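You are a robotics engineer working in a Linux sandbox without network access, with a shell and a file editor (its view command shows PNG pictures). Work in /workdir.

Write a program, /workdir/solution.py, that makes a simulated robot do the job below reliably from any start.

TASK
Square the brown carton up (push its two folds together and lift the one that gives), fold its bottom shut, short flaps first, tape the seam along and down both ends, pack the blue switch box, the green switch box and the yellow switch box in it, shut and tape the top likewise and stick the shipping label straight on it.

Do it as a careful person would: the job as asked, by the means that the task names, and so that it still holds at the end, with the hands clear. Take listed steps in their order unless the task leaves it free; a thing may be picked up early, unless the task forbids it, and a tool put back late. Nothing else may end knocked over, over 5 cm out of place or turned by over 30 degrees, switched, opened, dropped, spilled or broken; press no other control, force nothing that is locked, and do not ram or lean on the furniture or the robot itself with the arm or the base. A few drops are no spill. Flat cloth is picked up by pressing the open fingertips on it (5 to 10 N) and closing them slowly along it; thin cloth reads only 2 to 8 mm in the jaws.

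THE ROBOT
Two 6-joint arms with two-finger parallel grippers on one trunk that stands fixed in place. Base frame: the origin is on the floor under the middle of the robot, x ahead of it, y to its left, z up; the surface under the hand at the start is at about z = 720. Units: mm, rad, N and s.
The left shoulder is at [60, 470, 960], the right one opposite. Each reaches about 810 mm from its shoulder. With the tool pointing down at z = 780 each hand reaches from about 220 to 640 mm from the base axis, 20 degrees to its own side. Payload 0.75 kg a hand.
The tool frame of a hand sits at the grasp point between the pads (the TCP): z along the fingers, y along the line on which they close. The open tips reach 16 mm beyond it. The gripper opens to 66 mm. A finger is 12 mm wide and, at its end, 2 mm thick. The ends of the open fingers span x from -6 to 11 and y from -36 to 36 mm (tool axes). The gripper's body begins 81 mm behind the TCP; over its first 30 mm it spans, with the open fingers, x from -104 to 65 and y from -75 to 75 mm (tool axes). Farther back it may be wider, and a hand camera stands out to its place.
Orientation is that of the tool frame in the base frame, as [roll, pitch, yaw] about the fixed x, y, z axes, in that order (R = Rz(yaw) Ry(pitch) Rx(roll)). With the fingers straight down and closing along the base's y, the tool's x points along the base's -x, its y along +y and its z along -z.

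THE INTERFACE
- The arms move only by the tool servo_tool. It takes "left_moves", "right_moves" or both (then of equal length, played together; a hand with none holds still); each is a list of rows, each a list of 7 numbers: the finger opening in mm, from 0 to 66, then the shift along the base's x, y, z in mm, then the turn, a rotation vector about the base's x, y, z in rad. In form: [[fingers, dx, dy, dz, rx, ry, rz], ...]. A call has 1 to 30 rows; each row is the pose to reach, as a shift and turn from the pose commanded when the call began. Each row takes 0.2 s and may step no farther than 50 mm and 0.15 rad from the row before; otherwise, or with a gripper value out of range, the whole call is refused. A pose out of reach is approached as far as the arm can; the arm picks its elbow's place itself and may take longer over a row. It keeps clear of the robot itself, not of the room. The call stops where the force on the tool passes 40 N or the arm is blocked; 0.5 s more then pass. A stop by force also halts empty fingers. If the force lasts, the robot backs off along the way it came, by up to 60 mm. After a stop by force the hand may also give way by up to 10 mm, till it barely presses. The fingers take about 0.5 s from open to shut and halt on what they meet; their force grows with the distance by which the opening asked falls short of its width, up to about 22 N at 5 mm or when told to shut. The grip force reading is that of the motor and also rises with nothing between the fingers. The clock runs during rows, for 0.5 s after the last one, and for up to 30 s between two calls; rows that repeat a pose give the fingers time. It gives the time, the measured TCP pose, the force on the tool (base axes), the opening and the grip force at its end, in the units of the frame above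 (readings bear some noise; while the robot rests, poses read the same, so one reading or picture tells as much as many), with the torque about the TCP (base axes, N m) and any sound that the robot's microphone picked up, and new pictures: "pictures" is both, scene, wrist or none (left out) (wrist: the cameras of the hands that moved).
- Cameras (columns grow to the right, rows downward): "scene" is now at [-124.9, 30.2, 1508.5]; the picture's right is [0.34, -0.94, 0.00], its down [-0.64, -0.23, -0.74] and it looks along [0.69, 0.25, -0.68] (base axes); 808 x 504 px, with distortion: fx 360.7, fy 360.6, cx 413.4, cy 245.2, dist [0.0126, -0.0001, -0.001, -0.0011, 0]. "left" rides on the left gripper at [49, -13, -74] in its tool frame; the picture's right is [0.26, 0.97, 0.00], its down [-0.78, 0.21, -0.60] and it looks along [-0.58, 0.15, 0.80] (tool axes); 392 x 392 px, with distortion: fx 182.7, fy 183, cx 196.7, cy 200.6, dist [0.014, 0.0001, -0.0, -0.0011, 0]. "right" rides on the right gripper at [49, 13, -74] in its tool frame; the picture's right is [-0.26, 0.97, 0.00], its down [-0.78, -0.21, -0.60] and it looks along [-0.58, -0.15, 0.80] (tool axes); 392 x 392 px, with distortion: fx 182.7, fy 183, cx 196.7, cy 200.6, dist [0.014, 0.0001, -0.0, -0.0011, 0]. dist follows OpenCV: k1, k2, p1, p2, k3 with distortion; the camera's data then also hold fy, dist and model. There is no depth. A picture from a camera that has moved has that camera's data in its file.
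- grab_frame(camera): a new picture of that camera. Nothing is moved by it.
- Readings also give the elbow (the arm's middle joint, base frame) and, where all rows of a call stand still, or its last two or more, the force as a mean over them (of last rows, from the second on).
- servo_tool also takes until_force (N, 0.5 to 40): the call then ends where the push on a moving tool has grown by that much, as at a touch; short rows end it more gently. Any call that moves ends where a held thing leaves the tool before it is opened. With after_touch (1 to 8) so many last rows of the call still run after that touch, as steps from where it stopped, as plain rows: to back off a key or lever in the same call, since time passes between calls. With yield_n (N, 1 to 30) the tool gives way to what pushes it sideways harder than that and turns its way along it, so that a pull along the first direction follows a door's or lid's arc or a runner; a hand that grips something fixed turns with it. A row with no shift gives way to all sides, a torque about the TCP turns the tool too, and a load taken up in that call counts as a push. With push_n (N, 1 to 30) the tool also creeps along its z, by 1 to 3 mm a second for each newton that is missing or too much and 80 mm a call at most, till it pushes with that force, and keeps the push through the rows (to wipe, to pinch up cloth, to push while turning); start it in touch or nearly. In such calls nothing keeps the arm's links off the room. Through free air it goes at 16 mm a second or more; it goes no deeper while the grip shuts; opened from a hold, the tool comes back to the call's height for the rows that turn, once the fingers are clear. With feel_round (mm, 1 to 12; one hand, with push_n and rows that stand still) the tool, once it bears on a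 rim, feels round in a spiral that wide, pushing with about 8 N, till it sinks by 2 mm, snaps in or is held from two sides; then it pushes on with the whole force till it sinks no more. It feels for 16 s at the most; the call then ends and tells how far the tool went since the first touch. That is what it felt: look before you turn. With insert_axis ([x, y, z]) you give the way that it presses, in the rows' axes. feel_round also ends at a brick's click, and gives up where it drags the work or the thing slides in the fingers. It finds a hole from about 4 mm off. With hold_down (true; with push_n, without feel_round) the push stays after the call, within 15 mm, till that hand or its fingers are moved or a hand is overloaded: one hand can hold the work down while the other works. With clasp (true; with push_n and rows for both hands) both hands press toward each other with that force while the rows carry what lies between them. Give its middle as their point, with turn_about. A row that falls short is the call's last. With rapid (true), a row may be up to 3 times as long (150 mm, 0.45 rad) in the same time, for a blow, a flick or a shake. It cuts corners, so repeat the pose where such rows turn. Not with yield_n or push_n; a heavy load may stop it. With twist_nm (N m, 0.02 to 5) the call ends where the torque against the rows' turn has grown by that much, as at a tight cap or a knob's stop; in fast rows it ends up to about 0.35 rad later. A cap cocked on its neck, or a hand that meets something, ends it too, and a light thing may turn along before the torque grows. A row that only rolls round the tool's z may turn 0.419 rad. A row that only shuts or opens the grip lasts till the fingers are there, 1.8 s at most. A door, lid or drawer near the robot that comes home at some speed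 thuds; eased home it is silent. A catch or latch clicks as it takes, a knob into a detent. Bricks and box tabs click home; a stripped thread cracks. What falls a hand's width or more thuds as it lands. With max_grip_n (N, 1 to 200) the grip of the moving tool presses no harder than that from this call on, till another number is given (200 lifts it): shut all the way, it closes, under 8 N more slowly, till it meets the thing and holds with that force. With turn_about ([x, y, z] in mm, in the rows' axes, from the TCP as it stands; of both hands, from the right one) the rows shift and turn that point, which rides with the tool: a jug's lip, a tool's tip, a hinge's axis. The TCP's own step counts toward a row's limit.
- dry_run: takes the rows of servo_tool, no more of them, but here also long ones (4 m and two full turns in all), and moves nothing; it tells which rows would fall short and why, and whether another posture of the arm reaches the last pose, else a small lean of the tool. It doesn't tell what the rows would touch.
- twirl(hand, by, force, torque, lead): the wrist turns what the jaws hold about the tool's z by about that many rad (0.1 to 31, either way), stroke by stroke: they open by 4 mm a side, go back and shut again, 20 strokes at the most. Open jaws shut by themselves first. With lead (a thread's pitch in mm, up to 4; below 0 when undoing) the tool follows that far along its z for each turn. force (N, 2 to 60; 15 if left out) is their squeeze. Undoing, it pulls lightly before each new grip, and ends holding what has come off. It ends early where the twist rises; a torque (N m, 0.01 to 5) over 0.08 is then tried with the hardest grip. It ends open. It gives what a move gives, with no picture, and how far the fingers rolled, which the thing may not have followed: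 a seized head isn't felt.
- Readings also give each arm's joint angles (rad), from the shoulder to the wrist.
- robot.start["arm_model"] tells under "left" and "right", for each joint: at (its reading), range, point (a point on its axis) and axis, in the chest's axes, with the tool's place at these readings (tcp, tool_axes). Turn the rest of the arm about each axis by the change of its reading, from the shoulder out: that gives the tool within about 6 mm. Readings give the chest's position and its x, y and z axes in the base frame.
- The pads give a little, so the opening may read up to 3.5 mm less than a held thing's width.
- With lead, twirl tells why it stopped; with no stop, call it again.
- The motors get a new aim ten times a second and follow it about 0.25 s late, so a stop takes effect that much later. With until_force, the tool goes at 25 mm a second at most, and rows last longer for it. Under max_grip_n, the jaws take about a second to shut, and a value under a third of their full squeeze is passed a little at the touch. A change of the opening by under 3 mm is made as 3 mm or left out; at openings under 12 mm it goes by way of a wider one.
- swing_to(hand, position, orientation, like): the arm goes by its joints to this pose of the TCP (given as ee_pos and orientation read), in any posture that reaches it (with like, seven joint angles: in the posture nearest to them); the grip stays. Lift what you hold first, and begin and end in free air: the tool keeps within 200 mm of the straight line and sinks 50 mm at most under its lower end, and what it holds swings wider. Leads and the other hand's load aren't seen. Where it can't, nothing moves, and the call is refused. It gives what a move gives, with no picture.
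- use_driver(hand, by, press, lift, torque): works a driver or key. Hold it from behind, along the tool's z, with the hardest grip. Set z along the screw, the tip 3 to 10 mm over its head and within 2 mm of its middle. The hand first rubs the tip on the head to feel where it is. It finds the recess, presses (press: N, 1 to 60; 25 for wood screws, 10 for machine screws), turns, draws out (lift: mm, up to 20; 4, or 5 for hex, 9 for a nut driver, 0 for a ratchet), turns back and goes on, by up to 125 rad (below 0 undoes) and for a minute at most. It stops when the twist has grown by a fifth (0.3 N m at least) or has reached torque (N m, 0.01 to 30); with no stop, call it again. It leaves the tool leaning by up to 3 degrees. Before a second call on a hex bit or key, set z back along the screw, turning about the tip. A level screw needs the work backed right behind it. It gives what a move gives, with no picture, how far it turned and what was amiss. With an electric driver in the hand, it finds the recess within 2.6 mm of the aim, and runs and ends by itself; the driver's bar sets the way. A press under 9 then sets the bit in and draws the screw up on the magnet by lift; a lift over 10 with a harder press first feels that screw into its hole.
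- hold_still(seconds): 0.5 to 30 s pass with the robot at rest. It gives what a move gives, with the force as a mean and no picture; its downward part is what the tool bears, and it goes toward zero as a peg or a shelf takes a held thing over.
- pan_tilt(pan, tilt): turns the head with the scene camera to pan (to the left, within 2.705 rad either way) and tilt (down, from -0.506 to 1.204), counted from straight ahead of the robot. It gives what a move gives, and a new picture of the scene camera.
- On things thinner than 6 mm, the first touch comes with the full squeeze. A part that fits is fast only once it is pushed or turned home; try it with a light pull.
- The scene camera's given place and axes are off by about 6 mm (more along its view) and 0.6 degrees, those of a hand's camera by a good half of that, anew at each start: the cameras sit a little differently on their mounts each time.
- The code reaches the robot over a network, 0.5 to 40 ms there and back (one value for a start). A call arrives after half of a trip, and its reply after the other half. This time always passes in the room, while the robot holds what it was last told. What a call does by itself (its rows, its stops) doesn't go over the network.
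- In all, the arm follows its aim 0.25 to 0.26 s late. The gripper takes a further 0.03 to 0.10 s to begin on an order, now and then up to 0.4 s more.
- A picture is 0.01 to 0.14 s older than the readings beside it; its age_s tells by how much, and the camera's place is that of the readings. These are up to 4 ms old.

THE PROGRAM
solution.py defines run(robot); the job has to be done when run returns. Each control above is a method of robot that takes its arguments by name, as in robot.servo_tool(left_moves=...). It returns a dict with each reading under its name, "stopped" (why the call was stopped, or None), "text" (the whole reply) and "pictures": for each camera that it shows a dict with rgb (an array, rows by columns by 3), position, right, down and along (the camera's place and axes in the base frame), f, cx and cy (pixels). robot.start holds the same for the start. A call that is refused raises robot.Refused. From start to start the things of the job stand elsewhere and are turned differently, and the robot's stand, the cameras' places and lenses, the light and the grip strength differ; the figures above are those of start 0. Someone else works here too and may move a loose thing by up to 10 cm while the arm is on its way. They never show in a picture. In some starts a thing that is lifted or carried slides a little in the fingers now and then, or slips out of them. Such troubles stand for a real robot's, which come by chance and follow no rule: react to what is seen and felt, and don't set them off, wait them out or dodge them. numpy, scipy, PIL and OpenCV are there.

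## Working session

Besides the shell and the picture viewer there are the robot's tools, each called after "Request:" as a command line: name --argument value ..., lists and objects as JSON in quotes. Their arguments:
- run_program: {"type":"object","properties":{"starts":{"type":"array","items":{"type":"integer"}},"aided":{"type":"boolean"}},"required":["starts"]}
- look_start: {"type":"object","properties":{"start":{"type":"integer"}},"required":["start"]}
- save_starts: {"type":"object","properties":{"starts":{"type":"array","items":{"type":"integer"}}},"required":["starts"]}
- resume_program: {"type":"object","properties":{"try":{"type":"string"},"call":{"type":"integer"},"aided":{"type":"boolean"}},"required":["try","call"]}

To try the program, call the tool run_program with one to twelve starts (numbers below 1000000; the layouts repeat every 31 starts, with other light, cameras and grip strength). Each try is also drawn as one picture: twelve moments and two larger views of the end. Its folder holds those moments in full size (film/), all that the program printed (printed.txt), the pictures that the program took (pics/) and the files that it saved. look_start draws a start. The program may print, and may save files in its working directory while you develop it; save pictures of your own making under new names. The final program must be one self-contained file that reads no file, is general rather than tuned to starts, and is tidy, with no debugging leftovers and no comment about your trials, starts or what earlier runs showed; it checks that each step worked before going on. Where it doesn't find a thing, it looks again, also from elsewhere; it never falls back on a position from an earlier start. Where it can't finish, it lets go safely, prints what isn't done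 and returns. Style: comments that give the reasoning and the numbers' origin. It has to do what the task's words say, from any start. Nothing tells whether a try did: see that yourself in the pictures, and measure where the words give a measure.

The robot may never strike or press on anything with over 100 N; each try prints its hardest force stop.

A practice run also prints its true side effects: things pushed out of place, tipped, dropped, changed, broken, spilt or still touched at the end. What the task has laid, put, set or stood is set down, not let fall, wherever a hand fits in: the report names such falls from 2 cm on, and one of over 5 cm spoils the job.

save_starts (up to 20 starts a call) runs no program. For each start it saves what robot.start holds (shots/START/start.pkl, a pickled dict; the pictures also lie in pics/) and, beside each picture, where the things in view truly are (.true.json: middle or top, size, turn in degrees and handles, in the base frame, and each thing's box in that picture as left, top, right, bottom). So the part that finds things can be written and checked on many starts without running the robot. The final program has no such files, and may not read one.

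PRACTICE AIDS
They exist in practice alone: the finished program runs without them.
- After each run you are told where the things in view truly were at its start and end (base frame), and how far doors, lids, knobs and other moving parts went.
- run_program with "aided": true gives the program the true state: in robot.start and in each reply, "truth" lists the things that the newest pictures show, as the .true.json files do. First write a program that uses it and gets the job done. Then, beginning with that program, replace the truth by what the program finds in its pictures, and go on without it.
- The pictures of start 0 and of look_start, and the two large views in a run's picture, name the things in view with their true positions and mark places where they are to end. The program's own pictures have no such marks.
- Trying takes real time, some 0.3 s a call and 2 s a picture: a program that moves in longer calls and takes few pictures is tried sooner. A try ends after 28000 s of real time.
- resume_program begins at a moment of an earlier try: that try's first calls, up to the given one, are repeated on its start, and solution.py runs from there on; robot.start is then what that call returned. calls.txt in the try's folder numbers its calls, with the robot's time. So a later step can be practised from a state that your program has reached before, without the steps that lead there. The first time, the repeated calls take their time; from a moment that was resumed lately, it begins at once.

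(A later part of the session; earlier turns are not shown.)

```bash
cd /workdir; cat src/a_geom.py src/b_arm.py
```

```text
import heapq

import cv2
import numpy as np
from scipy.spatial.transform import Rotation

cv2.setNumThreads(1)

# ----------------------------------------------------------------------------------------------
# Geometry.  Millimetres, radians and newtons in the base frame; a pose is (point, rotation).
# ----------------------------------------------------------------------------------------------
X, Y, Z = np.eye(3)
DEG = np.pi / 180
BENCH = 720.0                      # height of the bench top


def vec(*values):
    return np.array(values, float)


def norm(v):
    return float(np.linalg.norm(v))


def unit(v):
    return np.asarray(v, float) / norm(v)


def wrap(angle, period=2 * np.pi):
    return (angle + period / 2) % period - period / 2


def rot_x(a):
    c, s = np.cos(a), np.sin(a)
    return np.array([[1, 0, 0], [0, c, -s], [0, s, c]])


def rot_y(a):
    c, s = np.cos(a), np.sin(a)
    return np.array([[c, 0, s], [0, 1, 0], [-s, 0, c]])


def rot_z(a):
    c, s = np.cos(a), np.sin(a)
    return np.array([[c, -s, 0], [s, c, 0], [0, 0, 1]])


def from_rotvec(v):
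    return cv2.Rodrigues(np.asarray(v, float))[0]


def to_rotvec(R):
    return Rotation.from_matrix(R).as_rotvec()


def from_rpy(rpy):
    return rot_z(rpy[2]) @ rot_y(rpy[1]) @ rot_x(rpy[0])


def heading(v):
    return float(np.arctan2(v[1], v[0]))


def level(angle):
    """The level unit vector with this heading."""
    return vec(np.cos(angle), np.sin(angle), 0)


def compose(a, b):
    return a[0] + a[1] @ b[0], a[1] @ b[1]


def invert(a):
    return -a[1].T @ a[0], a[1].T


# ----------------------------------------------------------------------------------------------
# The arms.  Link lengths and joint ranges are those of robot.start["arm_model"].
# ----------------------------------------------------------------------------------------------
SIDE = {"left": 1, "right": -1}
UPPER_ARM, FOREARM, HAND = vec(59.55, 0, 300), 300.0, 199.7
JOINT_LOW = vec(-3.054, -1.815, 0.035, -3.054, -1.833, -3.054)
JOINT_HIGH = vec(3.054, 1.222, 3.107, 3.054, 2.199, 3.054)
TOOL_IN_LINK = np.array([[0, 0, 1.0], [0, 1, 0], [-1, 0, 0]])
TIP = vec(2.5, 0, 16)              # middle of the shut fingers' ends, tool frame


def aim(azimuth, dip, roll=0.0):
    """Tool rotation, from degrees: the fingers point to azimuth and dip below the level; without
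    roll they close level and the hand's camera hangs underneath."""
    return rot_z(azimuth * DEG) @ rot_y(dip * DEG) @ rot_x(roll * DEG) @ TOOL_IN_LINK


def shoulder(side):
    return vec(60, 470 * SIDE[side], 960)


def chain(side, q):
    """TCP, tool rotation, and a point on and the direction of each joint's axis."""
    s, base = -SIDE[side], shoulder(side)
    waist = rot_z(s * q[0])
    upper = waist @ rot_y(q[1])
    fore = upper @ rot_y(q[2] - np.pi / 2)
    rolled = fore @ rot_x(s * q[3])
    hand = rolled @ rot_y(q[4])
    elbow = base + upper @ UPPER_ARM
    wrist = elbow + fore[:, 0] * FOREARM
    points = np.array([base, base, elbow, wrist, wrist, wrist])
    axes = np.array([s * Z, waist[:, 1], waist[:, 1], s * fore[:, 0], rolled[:, 1], s * hand[:, 0]])
    return wrist + hand[:, 0] * HAND, hand @ rot_x(s * q[5]) @ TOOL_IN_LINK, points, axes


def forward(side, q):
    return chain(side, q)[:2]


def inverse(side, p, R, near=None):
    """Elbow-up joint angles for a pose, in the wrist posture nearest to `near`; None out of reach."""
    s, upper = -SIDE[side], norm(UPPER_ARM)
    w = p - R[:, 2] * HAND - shoulder(side)
    d = norm(w)
    if not 30 < d < upper + FOREARM - 0.01:
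        return None
    kink = np.arctan2(UPPER_ARM[0], UPPER_ARM[2])
    lift = np.arctan2(np.hypot(w[0], w[1]), w[2]) - kink \
        - np.arccos((upper ** 2 + d ** 2 - FOREARM ** 2) / (2 * upper * d))
    bend = np.pi + kink - np.arccos((upper ** 2 + FOREARM ** 2 - d ** 2) / (2 * upper * FOREARM))
    M = (rot_z(heading(w)) @ rot_y(lift + bend - np.pi / 2)).T @ R @ TOOL_IN_LINK.T
    twist, roll = s * np.arctan2(M[1, 0], -M[2, 0]), s * np.arctan2(M[0, 1], M[0, 2])
    pitch = np.arccos(np.clip(M[0, 0], -1, 1))
    q = vec(s * heading(w), lift, bend, twist, pitch, roll)
    return q if near is None else min(q, flipped(q), key=lambda c: np.abs(c - near).sum())


def flipped(q):
    """The other wrist posture for the same pose."""
    return vec(*q[:3], wrap(q[3] + np.pi), -q[4], wrap(q[5] + np.pi))


def joint_room(q):
    """How far the joints are from their nearest end; below 0 if the pose cannot be taken."""
    return -1.0 if q is None else float(np.minimum(q - JOINT_LOW, JOINT_HIGH - q).min())
# The joints are springs with dry friction.  Both were measured from commanded against read
# angles in free air; the link masses (kg) are those that explain the sag.
GIVE = vec(11.5, 5.0, 4.2, 12.0, 7.0, 12.0) * 1e-3     # rad for each N m
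STICK = vec(1.5, 3.5, 7.0, 3.5, 3.5, 3.0) * 1e-3       # rad by which a moving joint trails
STICK_PER_NM = vec(0, 2.9, 0, 0, 0, 0) * 1e-3
OPEN = 66.0


class Failed(Exception):
    """A step did not work and cannot be put right."""


class Jammed(Failed):
    """A hand met something that it should not have."""


class Arm:
    """One arm, in true coordinates: the readings' errors are constant joint offsets, which the
    survey finds, and sag and friction are added to each command beforehand."""

    def __init__(self, rig, side):
        self.rig, self.side = rig, side
        self.offset = np.zeros(6)          # true joint angles less those read
        self.mount = np.zeros(6)           # true camera place less the given one, tool frame
        self.goal = self.read()            # true joint angles last aimed at
        self.sent = forward(side, self.goal)   # the pose that the controller holds
        self.sense = np.zeros(6)           # which way each joint last moved, -1 to 1
        self.opening = OPEN
        self.point = TIP                   # where the tool pushes, tool frame
        self.load = None                   # (kg, centre in the tool frame) of a held thing
        self.held = ()                     # balls round that thing, tool frame

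    def read(self):
        return np.delete(np.array(self.rig.reading[self.side + "_joint angles"], float), 2)

    @property
    def pose(self):
        return forward(self.side, self.read() + self.offset)

    @property
    def target(self):
        return forward(self.side, self.goal)

    @property
    def tip(self):
        p, R = self.pose
        return p + R @ TIP

    @property
    def force(self):
        return np.array(self.rig.reading[self.side + "_ft_force"], float)

    @property
    def width(self):
        return float(self.rig.reading[self.side + "_grip_width"])

    def command(self, q, sense, push):
        """The pose to ask for so that the joints come to q and the tool pushes with `push`."""
        p, R, points, axes = chain(self.side, q)
        weights = [(0.25, 0.3 * points[1] + 0.7 * points[2], 2), (0.33, 0.4 * points[2] + 0.6 * points[3], 3),
                   (0.48, points[3] + R @ vec(-10, 0, 90), 6)]
        if self.load:
            weights.append((self.load[0], p + R @ self.load[1], 6))
        torque = np.zeros(6)
        for kg, centre, joints in weights:
            torque[:joints] += (np.cross(centre - points, -9.81 * kg * Z) * axes).sum(1)[:joints] / 1000
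        pushing = (np.cross(p + R @ self.point - points, push) * axes).sum(1) / 1000
        lead = (STICK + STICK_PER_NM * np.abs(torque)) * sense + GIVE * (pushing - torque)
        return forward(self.side, np.clip(q - self.offset + lead, JOINT_LOW + 0.003, JOINT_HIGH - 0.003))

    def solve(self, p, R, near=None):
        q = inverse(self.side, np.asarray(p, float), R, self.goal if near is None else near)
        if q is None or joint_room(q - self.offset) < 0:
            raise Failed(f"the {self.side} hand cannot reach {np.round(p)}")
        return q

    def plan(self, poses):
        """Joint angles for the first pose, in the wrist posture from which all of them can be
        followed with the most room to spare, and that room."""
        first = inverse(self.side, *poses[0][:2])
        if first is None:
            return None, -1.0
        options = []
        for start in (first, flipped(first)):
            q, room = start, joint_room(start - self.offset)
            for (p, R, *_), (p2, R2, *_) in zip(poses, poses[1:]):
                turn = to_rotvec(R2 @ R.T)
                count = 1 + int(max(norm(p2 - p) / 15, norm(turn) / 0.06))
                for k in np.arange(1, count + 1) / count:
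                    q, before = inverse(self.side, p + (p2 - p) * k, from_rotvec(turn * k) @ R, q), q
                    if q is None:
                        return None, -1.0
                    room = min(room, joint_room(q - self.offset), 0.9 - np.abs(q - before).max())
            options.append((min(room, 0.25) - 0.002 * np.abs(start - self.goal).sum(), start, room))
        return max(options, key=lambda option: option[0])[1:]


class Rig:
    """The robot: both arms, played together, and the cameras."""

    def __init__(self, robot):
        self.robot, self.reading = robot, robot.start
        self.left, self.right = Arm(self, "left"), Arm(self, "right")
        self.arms = (self.left, self.right)
        self.head = np.zeros(6)            # true place of the scene camera less the given one

    def call(self, name, **arguments):
        reply = getattr(self.robot, name)(**arguments)
        if "left_joint angles" in reply:
            self.reading = reply
        return reply

    def play(self, rows, push=None, rest=0, **options):
        """Play rows of (joint angles, opening), as many for each arm.  False if the robot stopped."""
        plans = {}
        for arm, steps in rows.items():
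            force = np.zeros(3) if push is None else np.asarray(push.get(arm, np.zeros(3)), float)
            q_before, sense, plans[arm] = arm.goal, arm.sense, []
            for q, opening in list(steps) + [steps[-1]] * rest:
                sense = np.clip(sense + (q - q_before) / 0.002, -1, 1)
                plans[arm].append((q, opening, sense, arm.command(q, sense, force)))
                q_before = q
        plans = self._within_step_limits(plans)
        count = len(next(iter(plans.values())))
        for first in range(0, count, 30):
            moves = {arm.side + "_moves": [
                [float(opening), *map(float, p - arm.sent[0]), *map(float, to_rotvec(R @ arm.sent[1].T))]
                for _, opening, _, (p, R) in plan[first:first + 30]] for arm, plan in plans.items()}
            stopped = self.call("servo_tool", **moves, **options)["stopped"]
            for arm, plan in plans.items():
                arm.goal, arm.opening, arm.sense, arm.sent = plan[first:first + 30][-1]
                if stopped:
                    arm.goal, arm.sent = arm.read() + arm.offset, forward(arm.side, arm.read())
                    arm.sense = np.zeros(6)
            if stopped:
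                return False
        return True

    @staticmethod
    def _within_step_limits(plans):
        """Split any row that the added corrections made longer than servo_tool allows."""
        result = {arm: [] for arm in plans}
        before = {arm: arm.sent for arm in plans}
        for row in zip(*plans.values()):
            steps = {arm: (entry[3][0] - before[arm][0], to_rotvec(entry[3][1] @ before[arm][1].T))
                     for arm, entry in zip(plans, row)}
            parts = 1 + int(max(max(norm(d) / 48, norm(v) / 0.14) for d, v in steps.values()))
            for arm, entry in zip(plans, row):
                (p, R), (d, v) = before[arm], steps[arm]
                result[arm] += [(*entry[:3], (p + d * k / parts, from_rotvec(v * k / parts) @ R))
                                for k in range(1, parts + 1)]
                before[arm] = entry[3]
        return result

    def move(self, paths, speed=150.0, **options):
        """Straight lines through poses, or (point, rotation, opening), as many for each arm."""
        rows = {arm: [] for arm in paths}
        now = {arm: (*arm.target, arm.opening, arm.goal) for arm in paths}
        for stage in zip(*paths.values()):
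            legs = {arm: (np.asarray(to[0], float) - now[arm][0], to_rotvec(to[1] @ now[arm][1].T))
                    for arm, to in zip(paths, stage)}
            # A row lasts 0.2 s; a turn counts as the way of a point 250 mm from its axis.
            count = max(1, *(int(np.ceil(max(norm(d), 250 * norm(v)) / (0.2 * speed) - 0.01))
                             for d, v in legs.values()))
            for arm, to in zip(paths, stage):
                (p, R, opening, q), (d, v) = now[arm], legs[arm]
                opening = to[2] if len(to) > 2 else opening
                for k in range(1, count + 1):
                    q = arm.solve(p + d * k / count, from_rotvec(v * k / count) @ R, q)
                    rows[arm].append((q, opening))
                now[arm] = (p + d, to[1], opening, q)
        return self.play(rows, **options)

    def swing(self, goals, **options):
        """Go by the joints to these angles: the way for large changes of posture."""
        count = 1
        for arm, q in goals.items():
            way = [forward(arm.side, arm.goal + (q - arm.goal) * k / 8) for k in range(9)]
            count = max(count, *(int(np.ceil(8 * max(norm(b[0] - a[0]) / 42, norm(to_rotvec(b[1] @ a[1].T)) / 0.13)))
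                                 for a, b in zip(way, way[1:])), int(np.abs(q - arm.goal).max() / 0.15))
        return self.play({arm: [(arm.goal + (q - arm.goal) * k / count, arm.opening) for k in range(1, count + 1)]
                          for arm, q in goals.items()}, **options)

    def grip(self, arm, opening, **options):
        return self.play({arm: [(arm.goal, opening)]}, **options)

    def resync(self, arm):
        """servo_tool's rows count from a pose that it does not tell; swing_to sets that pose."""
        p, R = arm.command(arm.goal, arm.sense, np.zeros(3))
        self.call("swing_to", hand=arm.side, position=[float(v) for v in p],
                  orientation=[float(v) for v in Rotation.from_matrix(R).as_euler("xyz")],
                  like=[float(v) for v in np.insert(arm.goal - arm.offset, 2, 0)])
        arm.sent = (p, R)

    def look(self, name="scene"):
        """A new picture, with its camera where it truly is."""
        picture = self.call("grab_frame", camera=name)["pictures"][name]
        return Camera(picture, self, name)
```

```bash
cd /workdir; cat src/c_vision.py src/d_things.py
```

```text
# ----------------------------------------------------------------------------------------------
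# Seeing.  Things are sets of blocks of known size; their outlines are fitted to colour edges.
# ----------------------------------------------------------------------------------------------
# Colour as (log R/G, log G/B), which shading hardly changes, and its spread over lights and cameras.
HUES = {"carton": ((0.22, 0.37), 0.13), "blue": ((-0.62, -0.68), 0.38), "green": ((-0.95, 0.62), 0.42),
        "yellow": ((0.22, 1.3), 0.5), "red": ((1.0, 0.12), 0.38), "roll": ((0.42, 0.72), 0.2)}


class Camera:
    """A picture and where it was taken from."""

    def __init__(self, picture, rig, name):
        self.name, self.rgb, self.maps = name, picture["rgb"], {}
        self.focal, self.centre = vec(picture["f"], picture["fy"]), vec(picture["cx"], picture["cy"])
        self.lens = np.array(picture["dist"], float)
        u, _, v = np.linalg.svd(np.column_stack([picture["right"], picture["down"], picture["along"]]))
        self.given = (np.array(picture["position"], float), u @ v)
        if name == "scene":
            self.place(rig.head)
        else:
            arm = getattr(rig, name)
            self.joints = arm.read()
            self.in_tool = compose(invert(forward(name, self.joints)), self.given)
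            self.place(arm.mount, arm.offset)

    def place(self, error, offset=None):
        """Put the camera where these errors of its mount and of the arm's joints have it."""
        p, R = self.given if offset is None else self.in_tool
        self.p, self.R = p + error[:3], from_rotvec(error[3:]) @ R
        if offset is not None:
            self.p, self.R = compose(forward(self.name, self.joints + offset), (self.p, self.R))
        return self

    def _distort(self, xy):
        x, y, (k1, k2, p1, p2, k3) = xy[..., 0], xy[..., 1], self.lens
        r2 = np.minimum(x * x + y * y, 9)
        gain = 1 + r2 * (k1 + r2 * (k2 + r2 * k3))
        return np.stack([x * gain + 2 * p1 * x * y + p2 * (r2 + 2 * x * x),
                         y * gain + 2 * p2 * x * y + p1 * (r2 + 2 * y * y)], -1)

    def project(self, points):
        local = (np.asarray(points, float) - self.p) @ self.R
        return self._distort(local[..., :2] / np.maximum(local[..., 2:], 1e-3)) * self.focal + self.centre

    def rays(self, pixels):
        wanted = (np.asarray(pixels, float) - self.centre) / self.focal
        xy = wanted
        for _ in range(4):
            xy = xy + wanted - self._distort(xy)
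        return np.concatenate([xy, np.ones_like(xy[..., :1])], -1) @ self.R.T

    def shows(self, pixels, rim=3):
        size = vec(*self.rgb.shape[1::-1])
        return ((pixels >= rim) & (pixels <= size - 1 - rim)).all(-1)

    def map(self, name):
        """Brightness ("light"), or how like a named colour each pixel is, from 0 to 1."""
        if name not in self.maps:
            if name == "light":
                result = self.rgb.max(2)
            elif name == "white":          # measured against the brightest patches in view
                light = cv2.GaussianBlur(self.rgb.min(2).astype(np.float32), (0, 0), 0.6)
                result = np.clip(light / np.percentile(light, 90), 0, 1.2)
            elif name == "votes":          # for brown or against; black, the robot in the way, has none
                result = (2 * np.clip(1.3 * self.map("carton"), 0, 1) - 1) * (self.map("light") > 80)
            elif name == "hue":
                logs = np.log(cv2.GaussianBlur(self.rgb.astype(np.float32), (0, 0), 0.6) + 8)
                result = logs[..., :2] - logs[..., 1:]
            else:
                hue, spread = HUES[name]
                away = self.map("hue") - np.float32(hue)
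                if name == "yellow":           # only too little blue sets it apart from brown
                    away = np.dstack([2.5 * away[..., 0], np.minimum(away[..., 1], 0)])
                result = np.clip(1.2 - np.linalg.norm(away, axis=-1) / (2 * spread), 0, 1)
            self.maps[name] = result.astype(np.float32)
        return self.maps[name]

    def sample(self, name, pixels):
        pixels = np.clip(pixels, -10, 2000).astype(np.float32)
        flat = pixels.ndim == 2
        values = cv2.remap(self.map(name), pixels[None] if flat else pixels, None, cv2.INTER_LINEAR)
        return values[0] if flat else values

    def at(self, name, points):
        return self.sample(name, self.project(points))


class Shape:
    """Blocks of one colour: centres, and axes as columns that are half a side long."""

    def __init__(self, colour, centres, axes):
        self.colour, self.centres, self.axes = colour, np.array(centres, float), np.array(axes, float)

    def posed(self, pose):
        return Shape(self.colour, pose[0] + self.centres @ pose[1].T, pose[1] @ self.axes)

    def points(self, block, local):
        return self.centres[block] + np.einsum("nij,nj->ni", self.axes[block], local)

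    def depth(self, origin, rays):
        """How far along each ray the shape is met; infinite where it is missed."""
        back = np.linalg.inv(self.axes)
        start = np.einsum("nij,nj->ni", back, origin - self.centres)
        way = np.einsum("nij,mj->mni", back, rays)
        way = np.where(np.abs(way) < 1e-12, 1e-12, way)
        a, b = (-1 - start) / way, (1 - start) / way
        enter, leave = np.minimum(a, b).max(-1), np.maximum(a, b).min(-1)
        return np.where((enter < leave) & (enter > 0), enter, np.inf).min(1)

    def distance(self, points):
        """From each point to the nearest block; below 0 inside it."""
        half = np.linalg.norm(self.axes, axis=1)
        local = np.einsum("nij,...ni->...nj", self.axes / half[:, None], points[..., None, :] - self.centres)
        beyond = np.abs(local) - half
        return (np.linalg.norm(np.maximum(beyond, 0), axis=-1) + np.minimum(beyond.max(-1), 0)).min(-1)

    def outline(self, camera, spacing=8.0):
        """Points of the outline in the picture: their block, place in it, pixel and outward normal."""
        blocks, places, tangents = [], [], []
        eyes = np.linalg.solve(self.axes, (camera.p - self.centres)[..., None])[..., 0]
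        for n, eye in enumerate(eyes):
            for k, i, j in ((0, 1, 2), (1, 2, 0), (2, 0, 1)):
                half = norm(self.axes[n][:, k])
                count = int(2 * half / spacing)
                for si, sj in ((1, 1), (1, -1), (-1, 1), (-1, -1)):
                    if count and (si * eye[i] > 1) != (sj * eye[j] > 1):
                        local = np.empty((count, 3))
                        local[:, k], local[:, i], local[:, j] = (np.arange(count) + 0.5) / count * 2 - 1, si, sj
                        blocks += [n] * count
                        places.append(local)
                        tangents.append(np.tile(self.axes[n][:, k] / half, (count, 1)))
        blocks, places = np.array(blocks), np.vstack(places)
        points = self.points(blocks, places)
        pixels = camera.project(points)
        normals = (camera.project(points + np.vstack(tangents)) - pixels)[:, ::-1] * (1, -1)
        inward = camera.project(points + 0.01 * (self.centres[blocks] - points)) - pixels
        normals *= (-np.sign((inward * normals).sum(1)) / (np.linalg.norm(normals, axis=1) + 1e-9))[:, None]
        keep = ((points - camera.p) @ camera.R[:, 2] > 20) & camera.shows(pixels)
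        for out in (0.15, 2.5):            # an edge with more of the shape just beyond it shows no contrast
            keep[keep] = np.isinf(self.depth(camera.p, camera.rays(pixels[keep] + out * normals[keep])))
        return blocks[keep], places[keep], pixels[keep], normals[keep]


def block(colour, size, centre=(0, 0, 0)):
    return Shape(colour, [centre], [np.diag(size) / 2])


def joined(*shapes):
    return Shape("all", np.vstack([s.centres for s in shapes]), np.vstack([s.axes for s in shapes]))


def find_edges(camera, colour, pixels, normals, reach):
    """Along each normal, where the colour ends.  Ends against black are the arms in the way."""
    steps = np.arange(-reach - 3, reach + 3.01, 0.5)
    line = pixels[:, None] + normals[:, None] * steps[None, :, None]
    light, shown = camera.sample("light", line), camera.shows(line, 0)
    kernel = np.float32([[0.4, 0.6, 0.8, 1, 1, 1, 0, -1, -1, -1, -0.8, -0.6, -0.4]]) / 4.8
    drop = cv2.filter2D(camera.sample(colour, line), -1, kernel)[:, 6:-6]
    drop = drop * shown[:, 12:] * shown[:, :-12]
    if colour != "dark":
        drop = drop * (light[:, 12:] > np.maximum(0.5 * light[:, :-12], 45))
    steps = steps[6:-6]
    best = np.argmax(drop * (1 - 0.4 * (steps / reach) ** 2), 1)
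    inner, row = np.clip(best, 1, len(steps) - 2), np.arange(len(best))
    a, b, c = drop[row, inner - 1], drop[row, inner], drop[row, inner + 1]
    fine = np.clip(0.5 * (a - c) / np.minimum(a - 2 * b + c, -1e-6), -1, 1)
    return steps[inner] + 0.5 * fine, (b > 0.25) & (best == inner) & (a > 0) & (c > 0)


class Fit:
    """Adjusts numbers till the outlines of scene(numbers), a list of (camera, shape), lie on the
    pictures' edges.  `spread` is how far each number may well be from `prior`."""

    def __init__(self, scene, start, spread, reaches=(16, 10, 6, 4, 3), prior=None, spacing=8.0):
        x, spread = np.array(start, float), np.array(spread, float)
        prior = x.copy() if prior is None else np.array(prior, float)
        for reach in reaches:
            matches, self.expected = [], 0
            for camera, shape in scene(x):
                blocks, places, pixels, normals = shape.outline(camera, spacing)
                if len(pixels):
                    self.expected += len(pixels)
                    away, found = find_edges(camera, shape.colour, pixels, normals, reach)
                    pixels = pixels + normals * away[:, None]
                    blocks, places, pixels, normals = blocks[found], places[found], pixels[found], normals[found]
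                matches.append((blocks, places, pixels, normals))

            def misses(numbers):
                return np.concatenate([((camera.project(shape.points(b, local)) - pixels) * normals).sum(1)
                                       for (camera, shape), (b, local, pixels, normals) in zip(scene(numbers), matches)])

            miss = misses(x)
            slope = np.stack([(misses(x + step * 1e-3) - miss) * 1e3 for step in np.diag(spread)], 1)
            scale, change = max(reach / 5, 0.6), np.zeros(len(x))
            for round_ in range(8):        # false matches fade out by their weights
                weight = (1 + ((miss + slope @ change) / (scale * (3 if round_ < 2 else 1.5))) ** 2) ** -2 / (2 * scale) ** 2
                normal = slope.T @ (slope * weight[:, None]) + np.eye(len(x))
                change = -np.linalg.solve(normal, slope.T @ (weight * miss) + (x - prior) / spread)
            x = x + change * spread
        self.x, self.matches = x, matches
        self.doubt = np.sqrt(np.diag(np.linalg.inv(normal))) * spread
        self.misses = miss + slope @ change
        self.hits = int((np.abs(self.misses) < 1.2).sum())
        self.share = self.hits / max(self.expected, 1)
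        scene(x)
# ----------------------------------------------------------------------------------------------
# The things of the job, with the sizes measured on them.  A place is (x, y, heading).
# ----------------------------------------------------------------------------------------------
LENGTH, WIDTH, FLAP, CARD = 220.0, 160.0, 80.0, 3.5    # the carton's inside, its flaps, its card
LONG_CREASE, SHORT_CREASE = 51.0, 47.0     # from half height; the long flaps close over the short
FOLDED, SQUARE = 2 * DEG, 90 * DEG         # the angle at a fold; a shut flap has turned by SQUARE too
FRONT, LEFT, BACK, RIGHT = range(4)
BOX = vec(115, 52, 46)
BOXES = ("blue", "green", "yellow")        # in the task's order
LABEL, FEEDER_TOP = vec(114, 76, 0.3), BENCH + 75


def on_bench(place, height=0.0):
    """The pose of a place at this height over the bench."""
    return vec(place[0], place[1], BENCH + height), rot_z(place[2])


class Carton:
    """The carton as last seen.  Its frame lies in its middle: x toward the right (short) wall, y
    toward the back (long) wall, z toward the flaps to be shut next.  It lies on its front wall,
    or stands "inverted" on the open top flaps, or "upright" on its shut bottom.  Flap angles count
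    inward from in line with the wall: the upper four, then the lower four."""

    def __init__(self, stance, place, corner=SQUARE, upper=(0, 0, 0, 0)):
        self.stance, self.place, self.corner = stance, np.array(place, float), corner
        self.flaps = np.r_[upper, [SQUARE * (stance == "upright")] * 4].astype(float)

    def changed(self, **values):
        other = Carton(self.stance, self.place)
        other.__dict__.update(self.__dict__, **values)
        return other

    @property
    def pose(self):
        if self.stance == "lying":
            p, R = on_bench(self.place, CARD + WIDTH / 2 * np.sin(self.corner))
            return p, R @ rot_x(SQUARE)
        return on_bench(self.place, LONG_CREASE + (FLAP if self.stance == "inverted" else CARD / 2))

    def walls(self):
        """For each wall: its middle, direction, inward normal, half length and crease height."""
        slant, normal = level(self.corner), level(self.corner - SQUARE)
        return [(middle - inward * CARD / 2, along, inward, half, crease) for middle, along, inward, half, crease in (
            (-WIDTH / 2 * slant, X, Y, LENGTH / 2, LONG_CREASE), (-LENGTH / 2 * X, slant, normal, WIDTH / 2, SHORT_CREASE),
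            (WIDTH / 2 * slant, X, -Y, LENGTH / 2, LONG_CREASE), (LENGTH / 2 * X, slant, -normal, WIDTH / 2, SHORT_CREASE))]

    def shape(self, pose=None):
        """The four walls, then the eight flaps, which 6 mm slots keep apart."""
        walls = self.walls()
        centres = [middle for middle, *_ in walls]
        axes = [np.column_stack([along * half, Z * crease, inward * CARD / 2]) for _, along, inward, half, crease in walls]
        for n, angle in enumerate(self.flaps):
            (middle, along, inward, half, crease), end = walls[n % 4], Z * (1 if n < 4 else -1)
            out, face = end * np.cos(angle) + inward * np.sin(angle), inward * np.cos(angle) - end * np.sin(angle)
            centres.append(middle + end * crease + out * FLAP / 2)
            axes.append(np.column_stack([along * (half - 3), out * FLAP / 2, face * CARD / 2]))
        return Shape("carton", centres, axes).posed(pose or self.pose)

    def at(self, x, y, height):
        """A point of the standing carton; the height counts from the upper long creases."""
        p, R = self.pose
        return p + R @ vec(x, y, LONG_CREASE + height)


def box_shape(colour, place, lift=0.0):
    return block(colour, BOX).posed(on_bench(place, BOX[2] / 2 + lift))


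def drum(colour, radius, height, centre, sides=16):
    """An upright cylinder, as blocks that make up a polygon."""
    half = np.diag([radius * 0.99, radius * np.tan(np.pi / sides), height / 2])
    return Shape(colour, [centre] * (sides // 2), [rot_z(2 * np.pi * k / sides) @ half for k in range(sides // 2)])


# Tape gun frame: origin on the roll's axis, in the plane of the side that it lies on; x from the
# handle toward the roller, z along the roll's axis.
HANDLE = block("red", (127, 19.5, 28), (-122.5, -27.4, 27.5))
GUN = (HANDLE, drum("red", 37.4, 0.5, (0, 0, 53)), drum("roll", 52, 49, (0, 0, 28.5)))
GUN_BULK = Shape("gun", [(-122, -27, 24), (0, 0, 29), (80, -48, 29)],
                 [np.diag(half) for half in ((65, 12, 22), (52, 52, 29), (40, 26, 29))])
ROLLER, ROLLER_RADIUS = vec(106, -59, 28), 12.0

# The label's frame: its middle, x toward the feeder's back.  The feeder stands 26 mm behind it.
LABEL_SHAPE = block("white", LABEL, (0, 0, FEEDER_TOP - BENCH))
FEEDER_BULK = block("feeder", (122, 122, 75), (26, 0, 37.5))

# The bench, the robot's own table, and the nearest that the instruction board and the wall stand.
FURNITURE = Shape("room", [(500, 0, BENCH - 100), (-195, 0, 635), (820, -170, 900), (1000, 0, 1000)],
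                  [np.diag(half) for half in ((900, 1500, 100), (400, 800, 200), (100, 380, 200), (100, 1500, 600))])
```

```bash
cd /workdir; cat src/e_find.py src/f_travel.py src/g_survey.py
```

```text
# ----------------------------------------------------------------------------------------------
# Finding things anywhere on the bench: templates are slid over a view from straight above.
# ----------------------------------------------------------------------------------------------
AREA = ((120.0, 820.0), (-860.0, 560.0))       # x and y of all the bench that a hand can reach


def from_above(camera, name, height, cell):
    xs, ys = (np.arange(*span, cell) for span in AREA)
    return camera.at(name, np.stack([*np.meshgrid(xs, ys, indexing="ij"), np.full((len(xs), len(ys)), height)], -1))


def search(layers, template, radius, cell, angles):
    """Best (x, y, heading) and score.  template(u, v) gives a weight for each layer."""
    half = int(radius / cell)
    dx, dy = np.meshgrid(*[np.arange(-half, half + 1) * cell] * 2, indexing="ij")
    best = (-np.inf, None)
    for angle in angles:
        c, s = np.cos(angle), np.sin(angle)
        total = sum(cv2.filter2D(layer, -1, weights.astype(np.float32), borderType=cv2.BORDER_CONSTANT)
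                    for layer, weights in zip(layers, template(c * dx + s * dy, c * dy - s * dx)))
        i, j = np.unravel_index(np.argmax(total), total.shape)
        if total[i, j] > best[0]:
            best = (float(total[i, j]), vec(AREA[0][0] + i * cell, AREA[1][0] + j * cell, angle))
    return best[1], best[0]


def rectangle(u, v, length, width):
    return ((np.abs(u) < length / 2) & (np.abs(v) < width / 2)).astype(float)


def mean_of(mask):
    return mask / max(mask.sum(), 1)


def flat_shape(place):
    return Carton("lying", place, FOLDED).shape()


def find_flat_carton(camera):
    """The place of the folded carton, or None."""
    cell, length, width = 5.0, LENGTH + WIDTH, 2 * (LONG_CREASE + FLAP)

    def template(u, v):
        inside = rectangle(u, v, length, width)
        return [(2 * inside - rectangle(u, v, length + 40, width + 40)) / inside.sum()]

    middle, score = search([from_above(camera, "votes", BENCH + 10, cell)], template, 265, cell, np.arange(0, 180, 3) * DEG)
    if score < 0.5:
        return None
    fits = []
    for angle in (middle[2], middle[2] - np.pi):
        place = Fit(lambda x: [(camera, flat_shape(x))], vec(*middle[:2], angle), (10, 10, 0.05), (8, 5, 3)).x
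        # The dark slots between the flaps lie 30 mm off the middle, and tell one end from the other.
        p, R = on_bench(place, 12)
        ys = np.r_[-125:-55:4, 55:125:4]
        light = camera.at("light", p + np.array([[(x, y, 0) for y in ys] for x in np.arange(-46.0, -13)]) @ R.T).mean(1)
        fits.append((light.min() / np.median(light), place))
    return min(fits, key=lambda f: f[0])[1]


def find_box(camera, colour):
    """The place of a switch box on the bench, or None: a coloured top with a pale label."""
    cell, top = 3.0, BENCH + BOX[2]
    coloured = from_above(camera, colour, top, cell)
    light = from_above(camera, "light", top, cell)
    pale = (np.linalg.norm(from_above(camera, "hue", top, cell) - 0.05, axis=-1) < 0.3) & (light > 90)

    def template(u, v):
        face, label = rectangle(u, v, BOX[0], BOX[1]), rectangle(u, v, 80, 40)
        ends = face * (np.abs(u) > 42)
        round_ = rectangle(u, v, BOX[0] + 40, BOX[1] + 40) - rectangle(u, v, BOX[0] + 8, BOX[1] + 8)
        return [mean_of(ends) + 0.4 * mean_of(face - label - ends > 0) - 0.6 * mean_of(label) - 0.8 * mean_of(round_),
                0.3 * mean_of(label) - 0.3 * mean_of(ends)]

    place, score = search([coloured, pale.astype(np.float32)], template, 95, cell, np.arange(0, 180, 6) * DEG)
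    if score < 0.45:
        return None
    return Fit(lambda x: [(camera, box_shape(colour, x))], place, (6, 6, 0.08), (4, 3, 3), spacing=5).x


def find_gun(camera):
    """The place of the tape gun on the bench, or None: a red core, and a red handle lower down."""
    cell = 4.0

    def template(u, v):
        radius, handle = np.hypot(u, v), rectangle(u + 125, v + 27, 110, 20)
        return [0.5 * mean_of(radius < 34) - 0.3 * mean_of((radius > 44) & (radius < 60)),
                0.5 * mean_of(handle) - 0.3 * mean_of(rectangle(u + 125, v + 27, 110, 70) - handle)]

    layers = [from_above(camera, "red", BENCH + height, cell) for height in (53, 34)]
    place, score = search(layers, template, 200, cell, np.arange(0, 360, 6) * DEG)
    if score < 0.45:
        return None
    return Fit(lambda x: [(camera, part.posed(on_bench(x))) for part in GUN], place, (6, 6, 0.06), (5, 4, 3), spacing=5).x


def find_label(camera):
    """The place of the label on its black feeder, or None.  The feeder hands it toward the robot."""
    cell = 3.0
    light, white = (from_above(camera, name, FEEDER_TOP, cell) for name in ("light", "white"))
    black = np.clip(3 - 4.5 * light / np.median(light), 0, 1)

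    def template(u, v):
        label = rectangle(u, v, *LABEL[:2])
        feeder = rectangle(u - 15, v, 140, 114) * (1 - rectangle(u, v, *LABEL[:2] + 8))
        return [0.5 * mean_of(label), mean_of(feeder) - 0.7 * mean_of(label)]

    place, score = search([white, black], template, 110, cell, np.arange(-80, 81, 5) * DEG)
    if score < 0.8:
        return None
    return Fit(lambda x: [(camera, LABEL_SHAPE.posed(on_bench(x)))], place, (5, 5, 0.06), (3, 3, 2), spacing=4).x


def find_thing(camera, name):
    return find_gun(camera) if name == "gun" else find_label(camera) if name == "label" else find_box(camera, name)


def bulk_of(name, place):
    return box_shape(name, place) if name in BOXES else (GUN_BULK if name == "gun" else FEEDER_BULK).posed(on_bench(place))


# ----------------------------------------------------------------------------------------------
# Finding the opened carton again near where it should be.
# ----------------------------------------------------------------------------------------------
def agreement(camera, shape, shifts=np.zeros((1, 3))):
    """For each shift of the shape, from -1 to 1: is it brown inside its outline, and not outside?"""
    blocks, places, pixels, normals = shape.outline(camera, 12)
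    if len(pixels) < 10:
        return np.full(len(shifts), -1.0)
    edge = camera.project(shape.points(blocks, places) + shifts[:, None])
    return sum(camera.sample("votes", edge - way * normals) - camera.sample("votes", edge + way * normals)
               for way in (3, 9)).mean(1) / 4


def refit(cameras, carton, corner=0.0, flaps=0.0, place=(10, 10, 0.08), reaches=(9, 6, 4, 3)):
    """The carton fitted to pictures, and the fit; the arguments tell how far its numbers may be off."""
    def state(x):
        return carton.changed(place=x[:3], corner=x[3], flaps=x[4:])

    start = np.r_[carton.place, carton.corner, carton.flaps]
    spread = np.r_[place, corner, np.broadcast_to(flaps, 8)]
    free = np.eye(len(start))[spread > 0]

    def scene(x):
        shape = state(start + x @ free).shape()
        return [(camera, shape) for camera in cameras]

    fit = Fit(scene, np.zeros(len(free)), spread[spread > 0], reaches, spacing=6)
    return state(start + fit.x @ free), fit


def find_carton(camera, carton, corners=None, flaps=0.0, within=130.0, turn=40):
    """The carton, looked for within so many mm and degrees of where it was, or None.  `corners`
    are the corner angles to try, if that angle is unknown."""
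    steps = np.arange(-within, within + 1, 13.0)
    shifts = np.array([(x, y, 0) for x in steps for y in steps])
    guesses = []
    for corner in corners or [carton.corner]:
        for angle in np.arange(-turn, turn + 1, 8) * DEG:
            guess = carton.changed(place=carton.place + angle * Z, corner=corner)
            scores = agreement(camera, guess.shape(), shifts)
            guesses.append((scores.max(), guess.changed(place=guess.place + shifts[scores.argmax()])))
    best = [guess for _, guess in sorted(guesses, key=lambda g: -g[0])[:4]]
    found, fit = max((refit([camera], guess, 0.2 * bool(corners), flaps) for guess in best), key=lambda f: f[1].share)
    found.share = fit.share
    return found if fit.share > 0.6 else None
# ----------------------------------------------------------------------------------------------
# Getting about without touching anything.  An arm is a set of balls.
# ----------------------------------------------------------------------------------------------
PARKED = vec(-0.35, -0.45, 1.95, 0, 1.45, 0)       # drawn back and turned out, off the head's view
MARGIN = 25.0                                      # a swinging arm is up to 15 mm off its way
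# Tool x, y, z and radius, from side views of a hand: wrist, motor, mount, rail, camera.
HAND_BALLS = np.array([(0, 0, -195, 42), (0, 0, -155, 42), (-12, 0, -115, 40), (-55, 0, -128, 26), (-90, 0, -122, 36),
                       *[(0, y, -87, 27) for y in (-58, -30, 0, 30, 58)], (52, 0, -87, 22)], float)
FINGER_BALLS = np.array([(3, 0, 11, 6), (1, 5, -3, 11), (-1, 10, -22, 17), (-12, 15, -50, 20), (12, 15, -50, 20)], float)


def hand_balls(pose, opening, held=()):
    finger = FINGER_BALLS + (0, opening / 2, 0, 0)
    balls = np.vstack([HAND_BALLS, finger, finger * (1, -1, 1, 1), *held])
    return np.column_stack([pose[0] + balls[:, :3] @ pose[1].T, balls[:, 3]])


def arm_balls(arm, q):
    p, R, points, _ = chain(arm.side, q)
    forearm = np.column_stack([np.linspace(points[2], points[3], 6)[:5], np.full(5, 45)])
    return np.vstack([hand_balls((p, R), arm.opening, arm.held), forearm])


def clearance(balls, shape):
    return float((shape.distance(balls[:, :3]) - balls[:, 3]).min())


def gap_between(a, b):
    return float((np.linalg.norm(a[:, None, :3] - b[None, :, :3], axis=-1) - a[:, None, 3] - b[None, :, 3]).min())


def hand_at(point, R, opening=None, local=TIP):
    """The pose, and opening if any, that brings this point of the tool to that point."""
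    pose = (np.asarray(point, float) - R @ local, R)
    return pose if opening is None else (*pose, opening)


def raised(pose, by):
    """The pose shifted by a vector, or upward by a number."""
    return (pose[0] + (by * Z if np.isscalar(by) else by), *pose[1:])


def route(arm, goal, obstacles):
    """Postures that lead to the goal by clear swings: the shortest way through a few that lie
    above its two ends, or that have the arm drawn up."""
    other = next(a for a in arm.rig.arms if a is not arm)
    other_balls = arm_balls(other, other.goal)

    def room(q):
        balls = arm_balls(arm, q)
        return min(clearance(balls, obstacles), gap_between(balls, other_balls))

    nodes = [arm.goal, goal]
    for end in (arm.goal, goal):
        p, R = forward(arm.side, end)
        inward = -level(heading(p - shoulder(arm.side)))
        shifts = (70 * Z, 150 * Z, 150 * Z + 100 * inward, 260 * Z + 100 * inward, 40 * Z - 80 * R[:, 2])
        nodes += [inverse(arm.side, p + shift, R, end) for shift in shifts]
        nodes += [np.r_[waist, bent, end[3:]] for waist in (end[0], 0.0) for bent in ((-0.35, 1.45), (-0.2, 0.9))]
    nodes = nodes[:2] + [q for q in nodes[2:] + [PARKED] if joint_room(q) > 0.08 and room(q) > MARGIN]
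    # An end that is itself close to something may be left or reached that closely.
    needs = [min(room(q), MARGIN) - 3 for q in nodes[:2]] + [MARGIN - 3] * (len(nodes) - 2)
    queue, done = [(0.0, [0])], set()
    while queue:
        cost, way = heapq.heappop(queue)
        if way[-1] in done:
            continue
        if len(way) > 1:
            a, b = nodes[way[-2]], nodes[way[-1]]
            count = 2 + int(np.abs((b - a) * (2, 2, 1.5, 1, 1, 0.7)).max() / 0.08)
            if any(room(a + (b - a) * k / count) < min(MARGIN - 3, needs[way[-2]] + 3 * k - 3, needs[way[-1]] + 3 * (count - k) - 3)
                   for k in range(1, count)):
                continue
        if way[-1] == 1:
            return [nodes[n] for n in way[1:]]
        done.add(way[-1])
        for n, q in enumerate(nodes):
            if n not in done:
                heapq.heappush(queue, (cost + 0.3 + norm((q - nodes[way[-1]]) * (2, 2, 1.5, 1, 1, 0.7)), way + [n]))
    raise Failed(f"the {arm.side} arm finds no clear way")


def travel(arm, goal, obstacles):
    """Swing to these joint angles round everything in the way."""
    for _ in range(3):
        if np.abs(goal - arm.goal).max() < 1e-3:
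            return
        for q in route(arm, goal, obstacles):
            # Through a straight wrist the robot may come out in the other posture; resync mends that.
            if not arm.rig.swing({arm: q}) or np.abs(arm.read() + arm.offset - q).max() > 0.3:
                arm.rig.resync(arm)
                break
    if np.abs(goal - arm.goal).max() > 1e-3:
        raise Failed(f"the {arm.side} arm is blocked")
# ----------------------------------------------------------------------------------------------
# The survey.  The hands are up to 6 degrees and 2 cm from where they read, so each first looks at
# the carton and the boxes from all sides; the errors are those that make all pictures agree.
# ----------------------------------------------------------------------------------------------
HEAD = {"pan": -0.15, "tilt": 0.9}                 # shows all of the bench that the hands reach
# Azimuth from the shoulder's, dip, roll and distance: a set in which no two errors look alike.
VIEWS = ((-50, 50, -80, 440), (50, 70, 80, 340), (-25, 90, 80, 340), (50, 110, 80, 340),
         (25, 110, 0, 260), (-50, 110, -80, 340), (50, 70, 40, 440), (-25, 70, -80, 340))
VIEW_SPOT = {"left": vec(400, 70, BENCH), "right": vec(410, -170, BENCH)}
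CAMERA_AT, CAMERA_ALONG = vec(49, 0, -74), vec(-0.58, 0, 0.81)
ARM_SPREAD = np.r_[vec(1.5, 0.7, 0.7, 2.5, 1.5, 2.5) * DEG, [3.5] * 3, [0.3 * DEG] * 3]
HEAD_SPREAD = np.r_[[6.0] * 3, [0.5 * DEG] * 3]


def viewing(spot, R, distance):
    """The pose with this rotation whose camera looks at the spot."""
    return spot - R @ (CAMERA_AT + distance * CAMERA_ALONG), R


def find_parts(camera):
    places = {colour: find_box(camera, colour) for colour in BOXES}
    places["carton"] = find_flat_carton(camera)
    return {name: place for name, place in places.items() if place is not None}


def part_shape(name, place):
    return flat_shape(place) if name == "carton" else box_shape(name, place)


def take_views(rig, arm):
    spot, s, views = VIEW_SPOT[arm.side], SIDE[arm.side], []
    for azimuth, dip, roll, distance in VIEWS:
        R = aim(heading(spot - shoulder(arm.side)) / DEG + s * azimuth, dip, s * roll)
        rig.swing({arm: inverse(arm.side, *viewing(spot, R, distance))}, rest=1)
        views.append(rig.look(arm.side))
    rig.swing({arm: PARKED})
    return views


def calibrate(rig, scene, views, places):
    """Fit the cameras' and joints' errors together with the places of the things."""
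    errors = {}
    for side, cameras in views.items():
        shapes = [part_shape(*item) for item in places.items()]
        errors[side] = Fit(lambda x: [(camera.place(x[6:], x[:6]), shape) for camera in cameras for shape in shapes],
                           np.zeros(12), ARM_SPREAD, (40, 28, 20, 14, 10), spacing=14).x

    def everything(x):
        cameras = [scene.place(x[:6])] + [camera.place(x[at + 6:at + 12], x[at:at + 6])
                                          for side, at in (("left", 6), ("right", 18)) for camera in views[side]]
        shapes = [part_shape(name, place) for name, place in zip(places, x[30:].reshape(-1, 3))]
        return [(camera, shape) for camera in cameras for shape in shapes]

    seen = np.concatenate(list(places.values()))
    fit = Fit(everything, np.r_[np.zeros(6), errors["left"], errors["right"], seen],
              np.r_[HEAD_SPREAD, ARM_SPREAD, ARM_SPREAD, [30, 30, 0.1] * len(places)],
              (12, 8, 6, 4, 3), prior=np.r_[np.zeros(30), seen])
    rig.head = fit.x[:6]
    for arm, error in zip(rig.arms, (fit.x[6:18], fit.x[18:30])):
        arm.goal = arm.goal - arm.offset + error[:6]
        arm.offset, arm.mount = error[:6], error[6:]
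    return fit, dict(zip(places, fit.x[30:].reshape(-1, 3)))


def survey(rig):
    for arm in rig.arms:
        rig.resync(arm)
    rig.swing({arm: PARKED for arm in rig.arms})
    rig.call("pan_tilt", **HEAD)
    after = find_parts(rig.look())
    for _ in range(3):
        before, views = after, {arm.side: take_views(rig, arm) for arm in rig.arms}
        scene = rig.look()
        after = find_parts(scene)
        # Only what lay still all the while is of use.
        still = {name: place for name, place in after.items()
                 if name in before and norm(place[:2] - before[name][:2]) < 3}
        if "carton" in still:
            fit, places = calibrate(rig, scene, views, still)
            if fit.share > 0.4:
                return fit, places
    raise Failed("the hands' cameras could not be matched with the head's")
```

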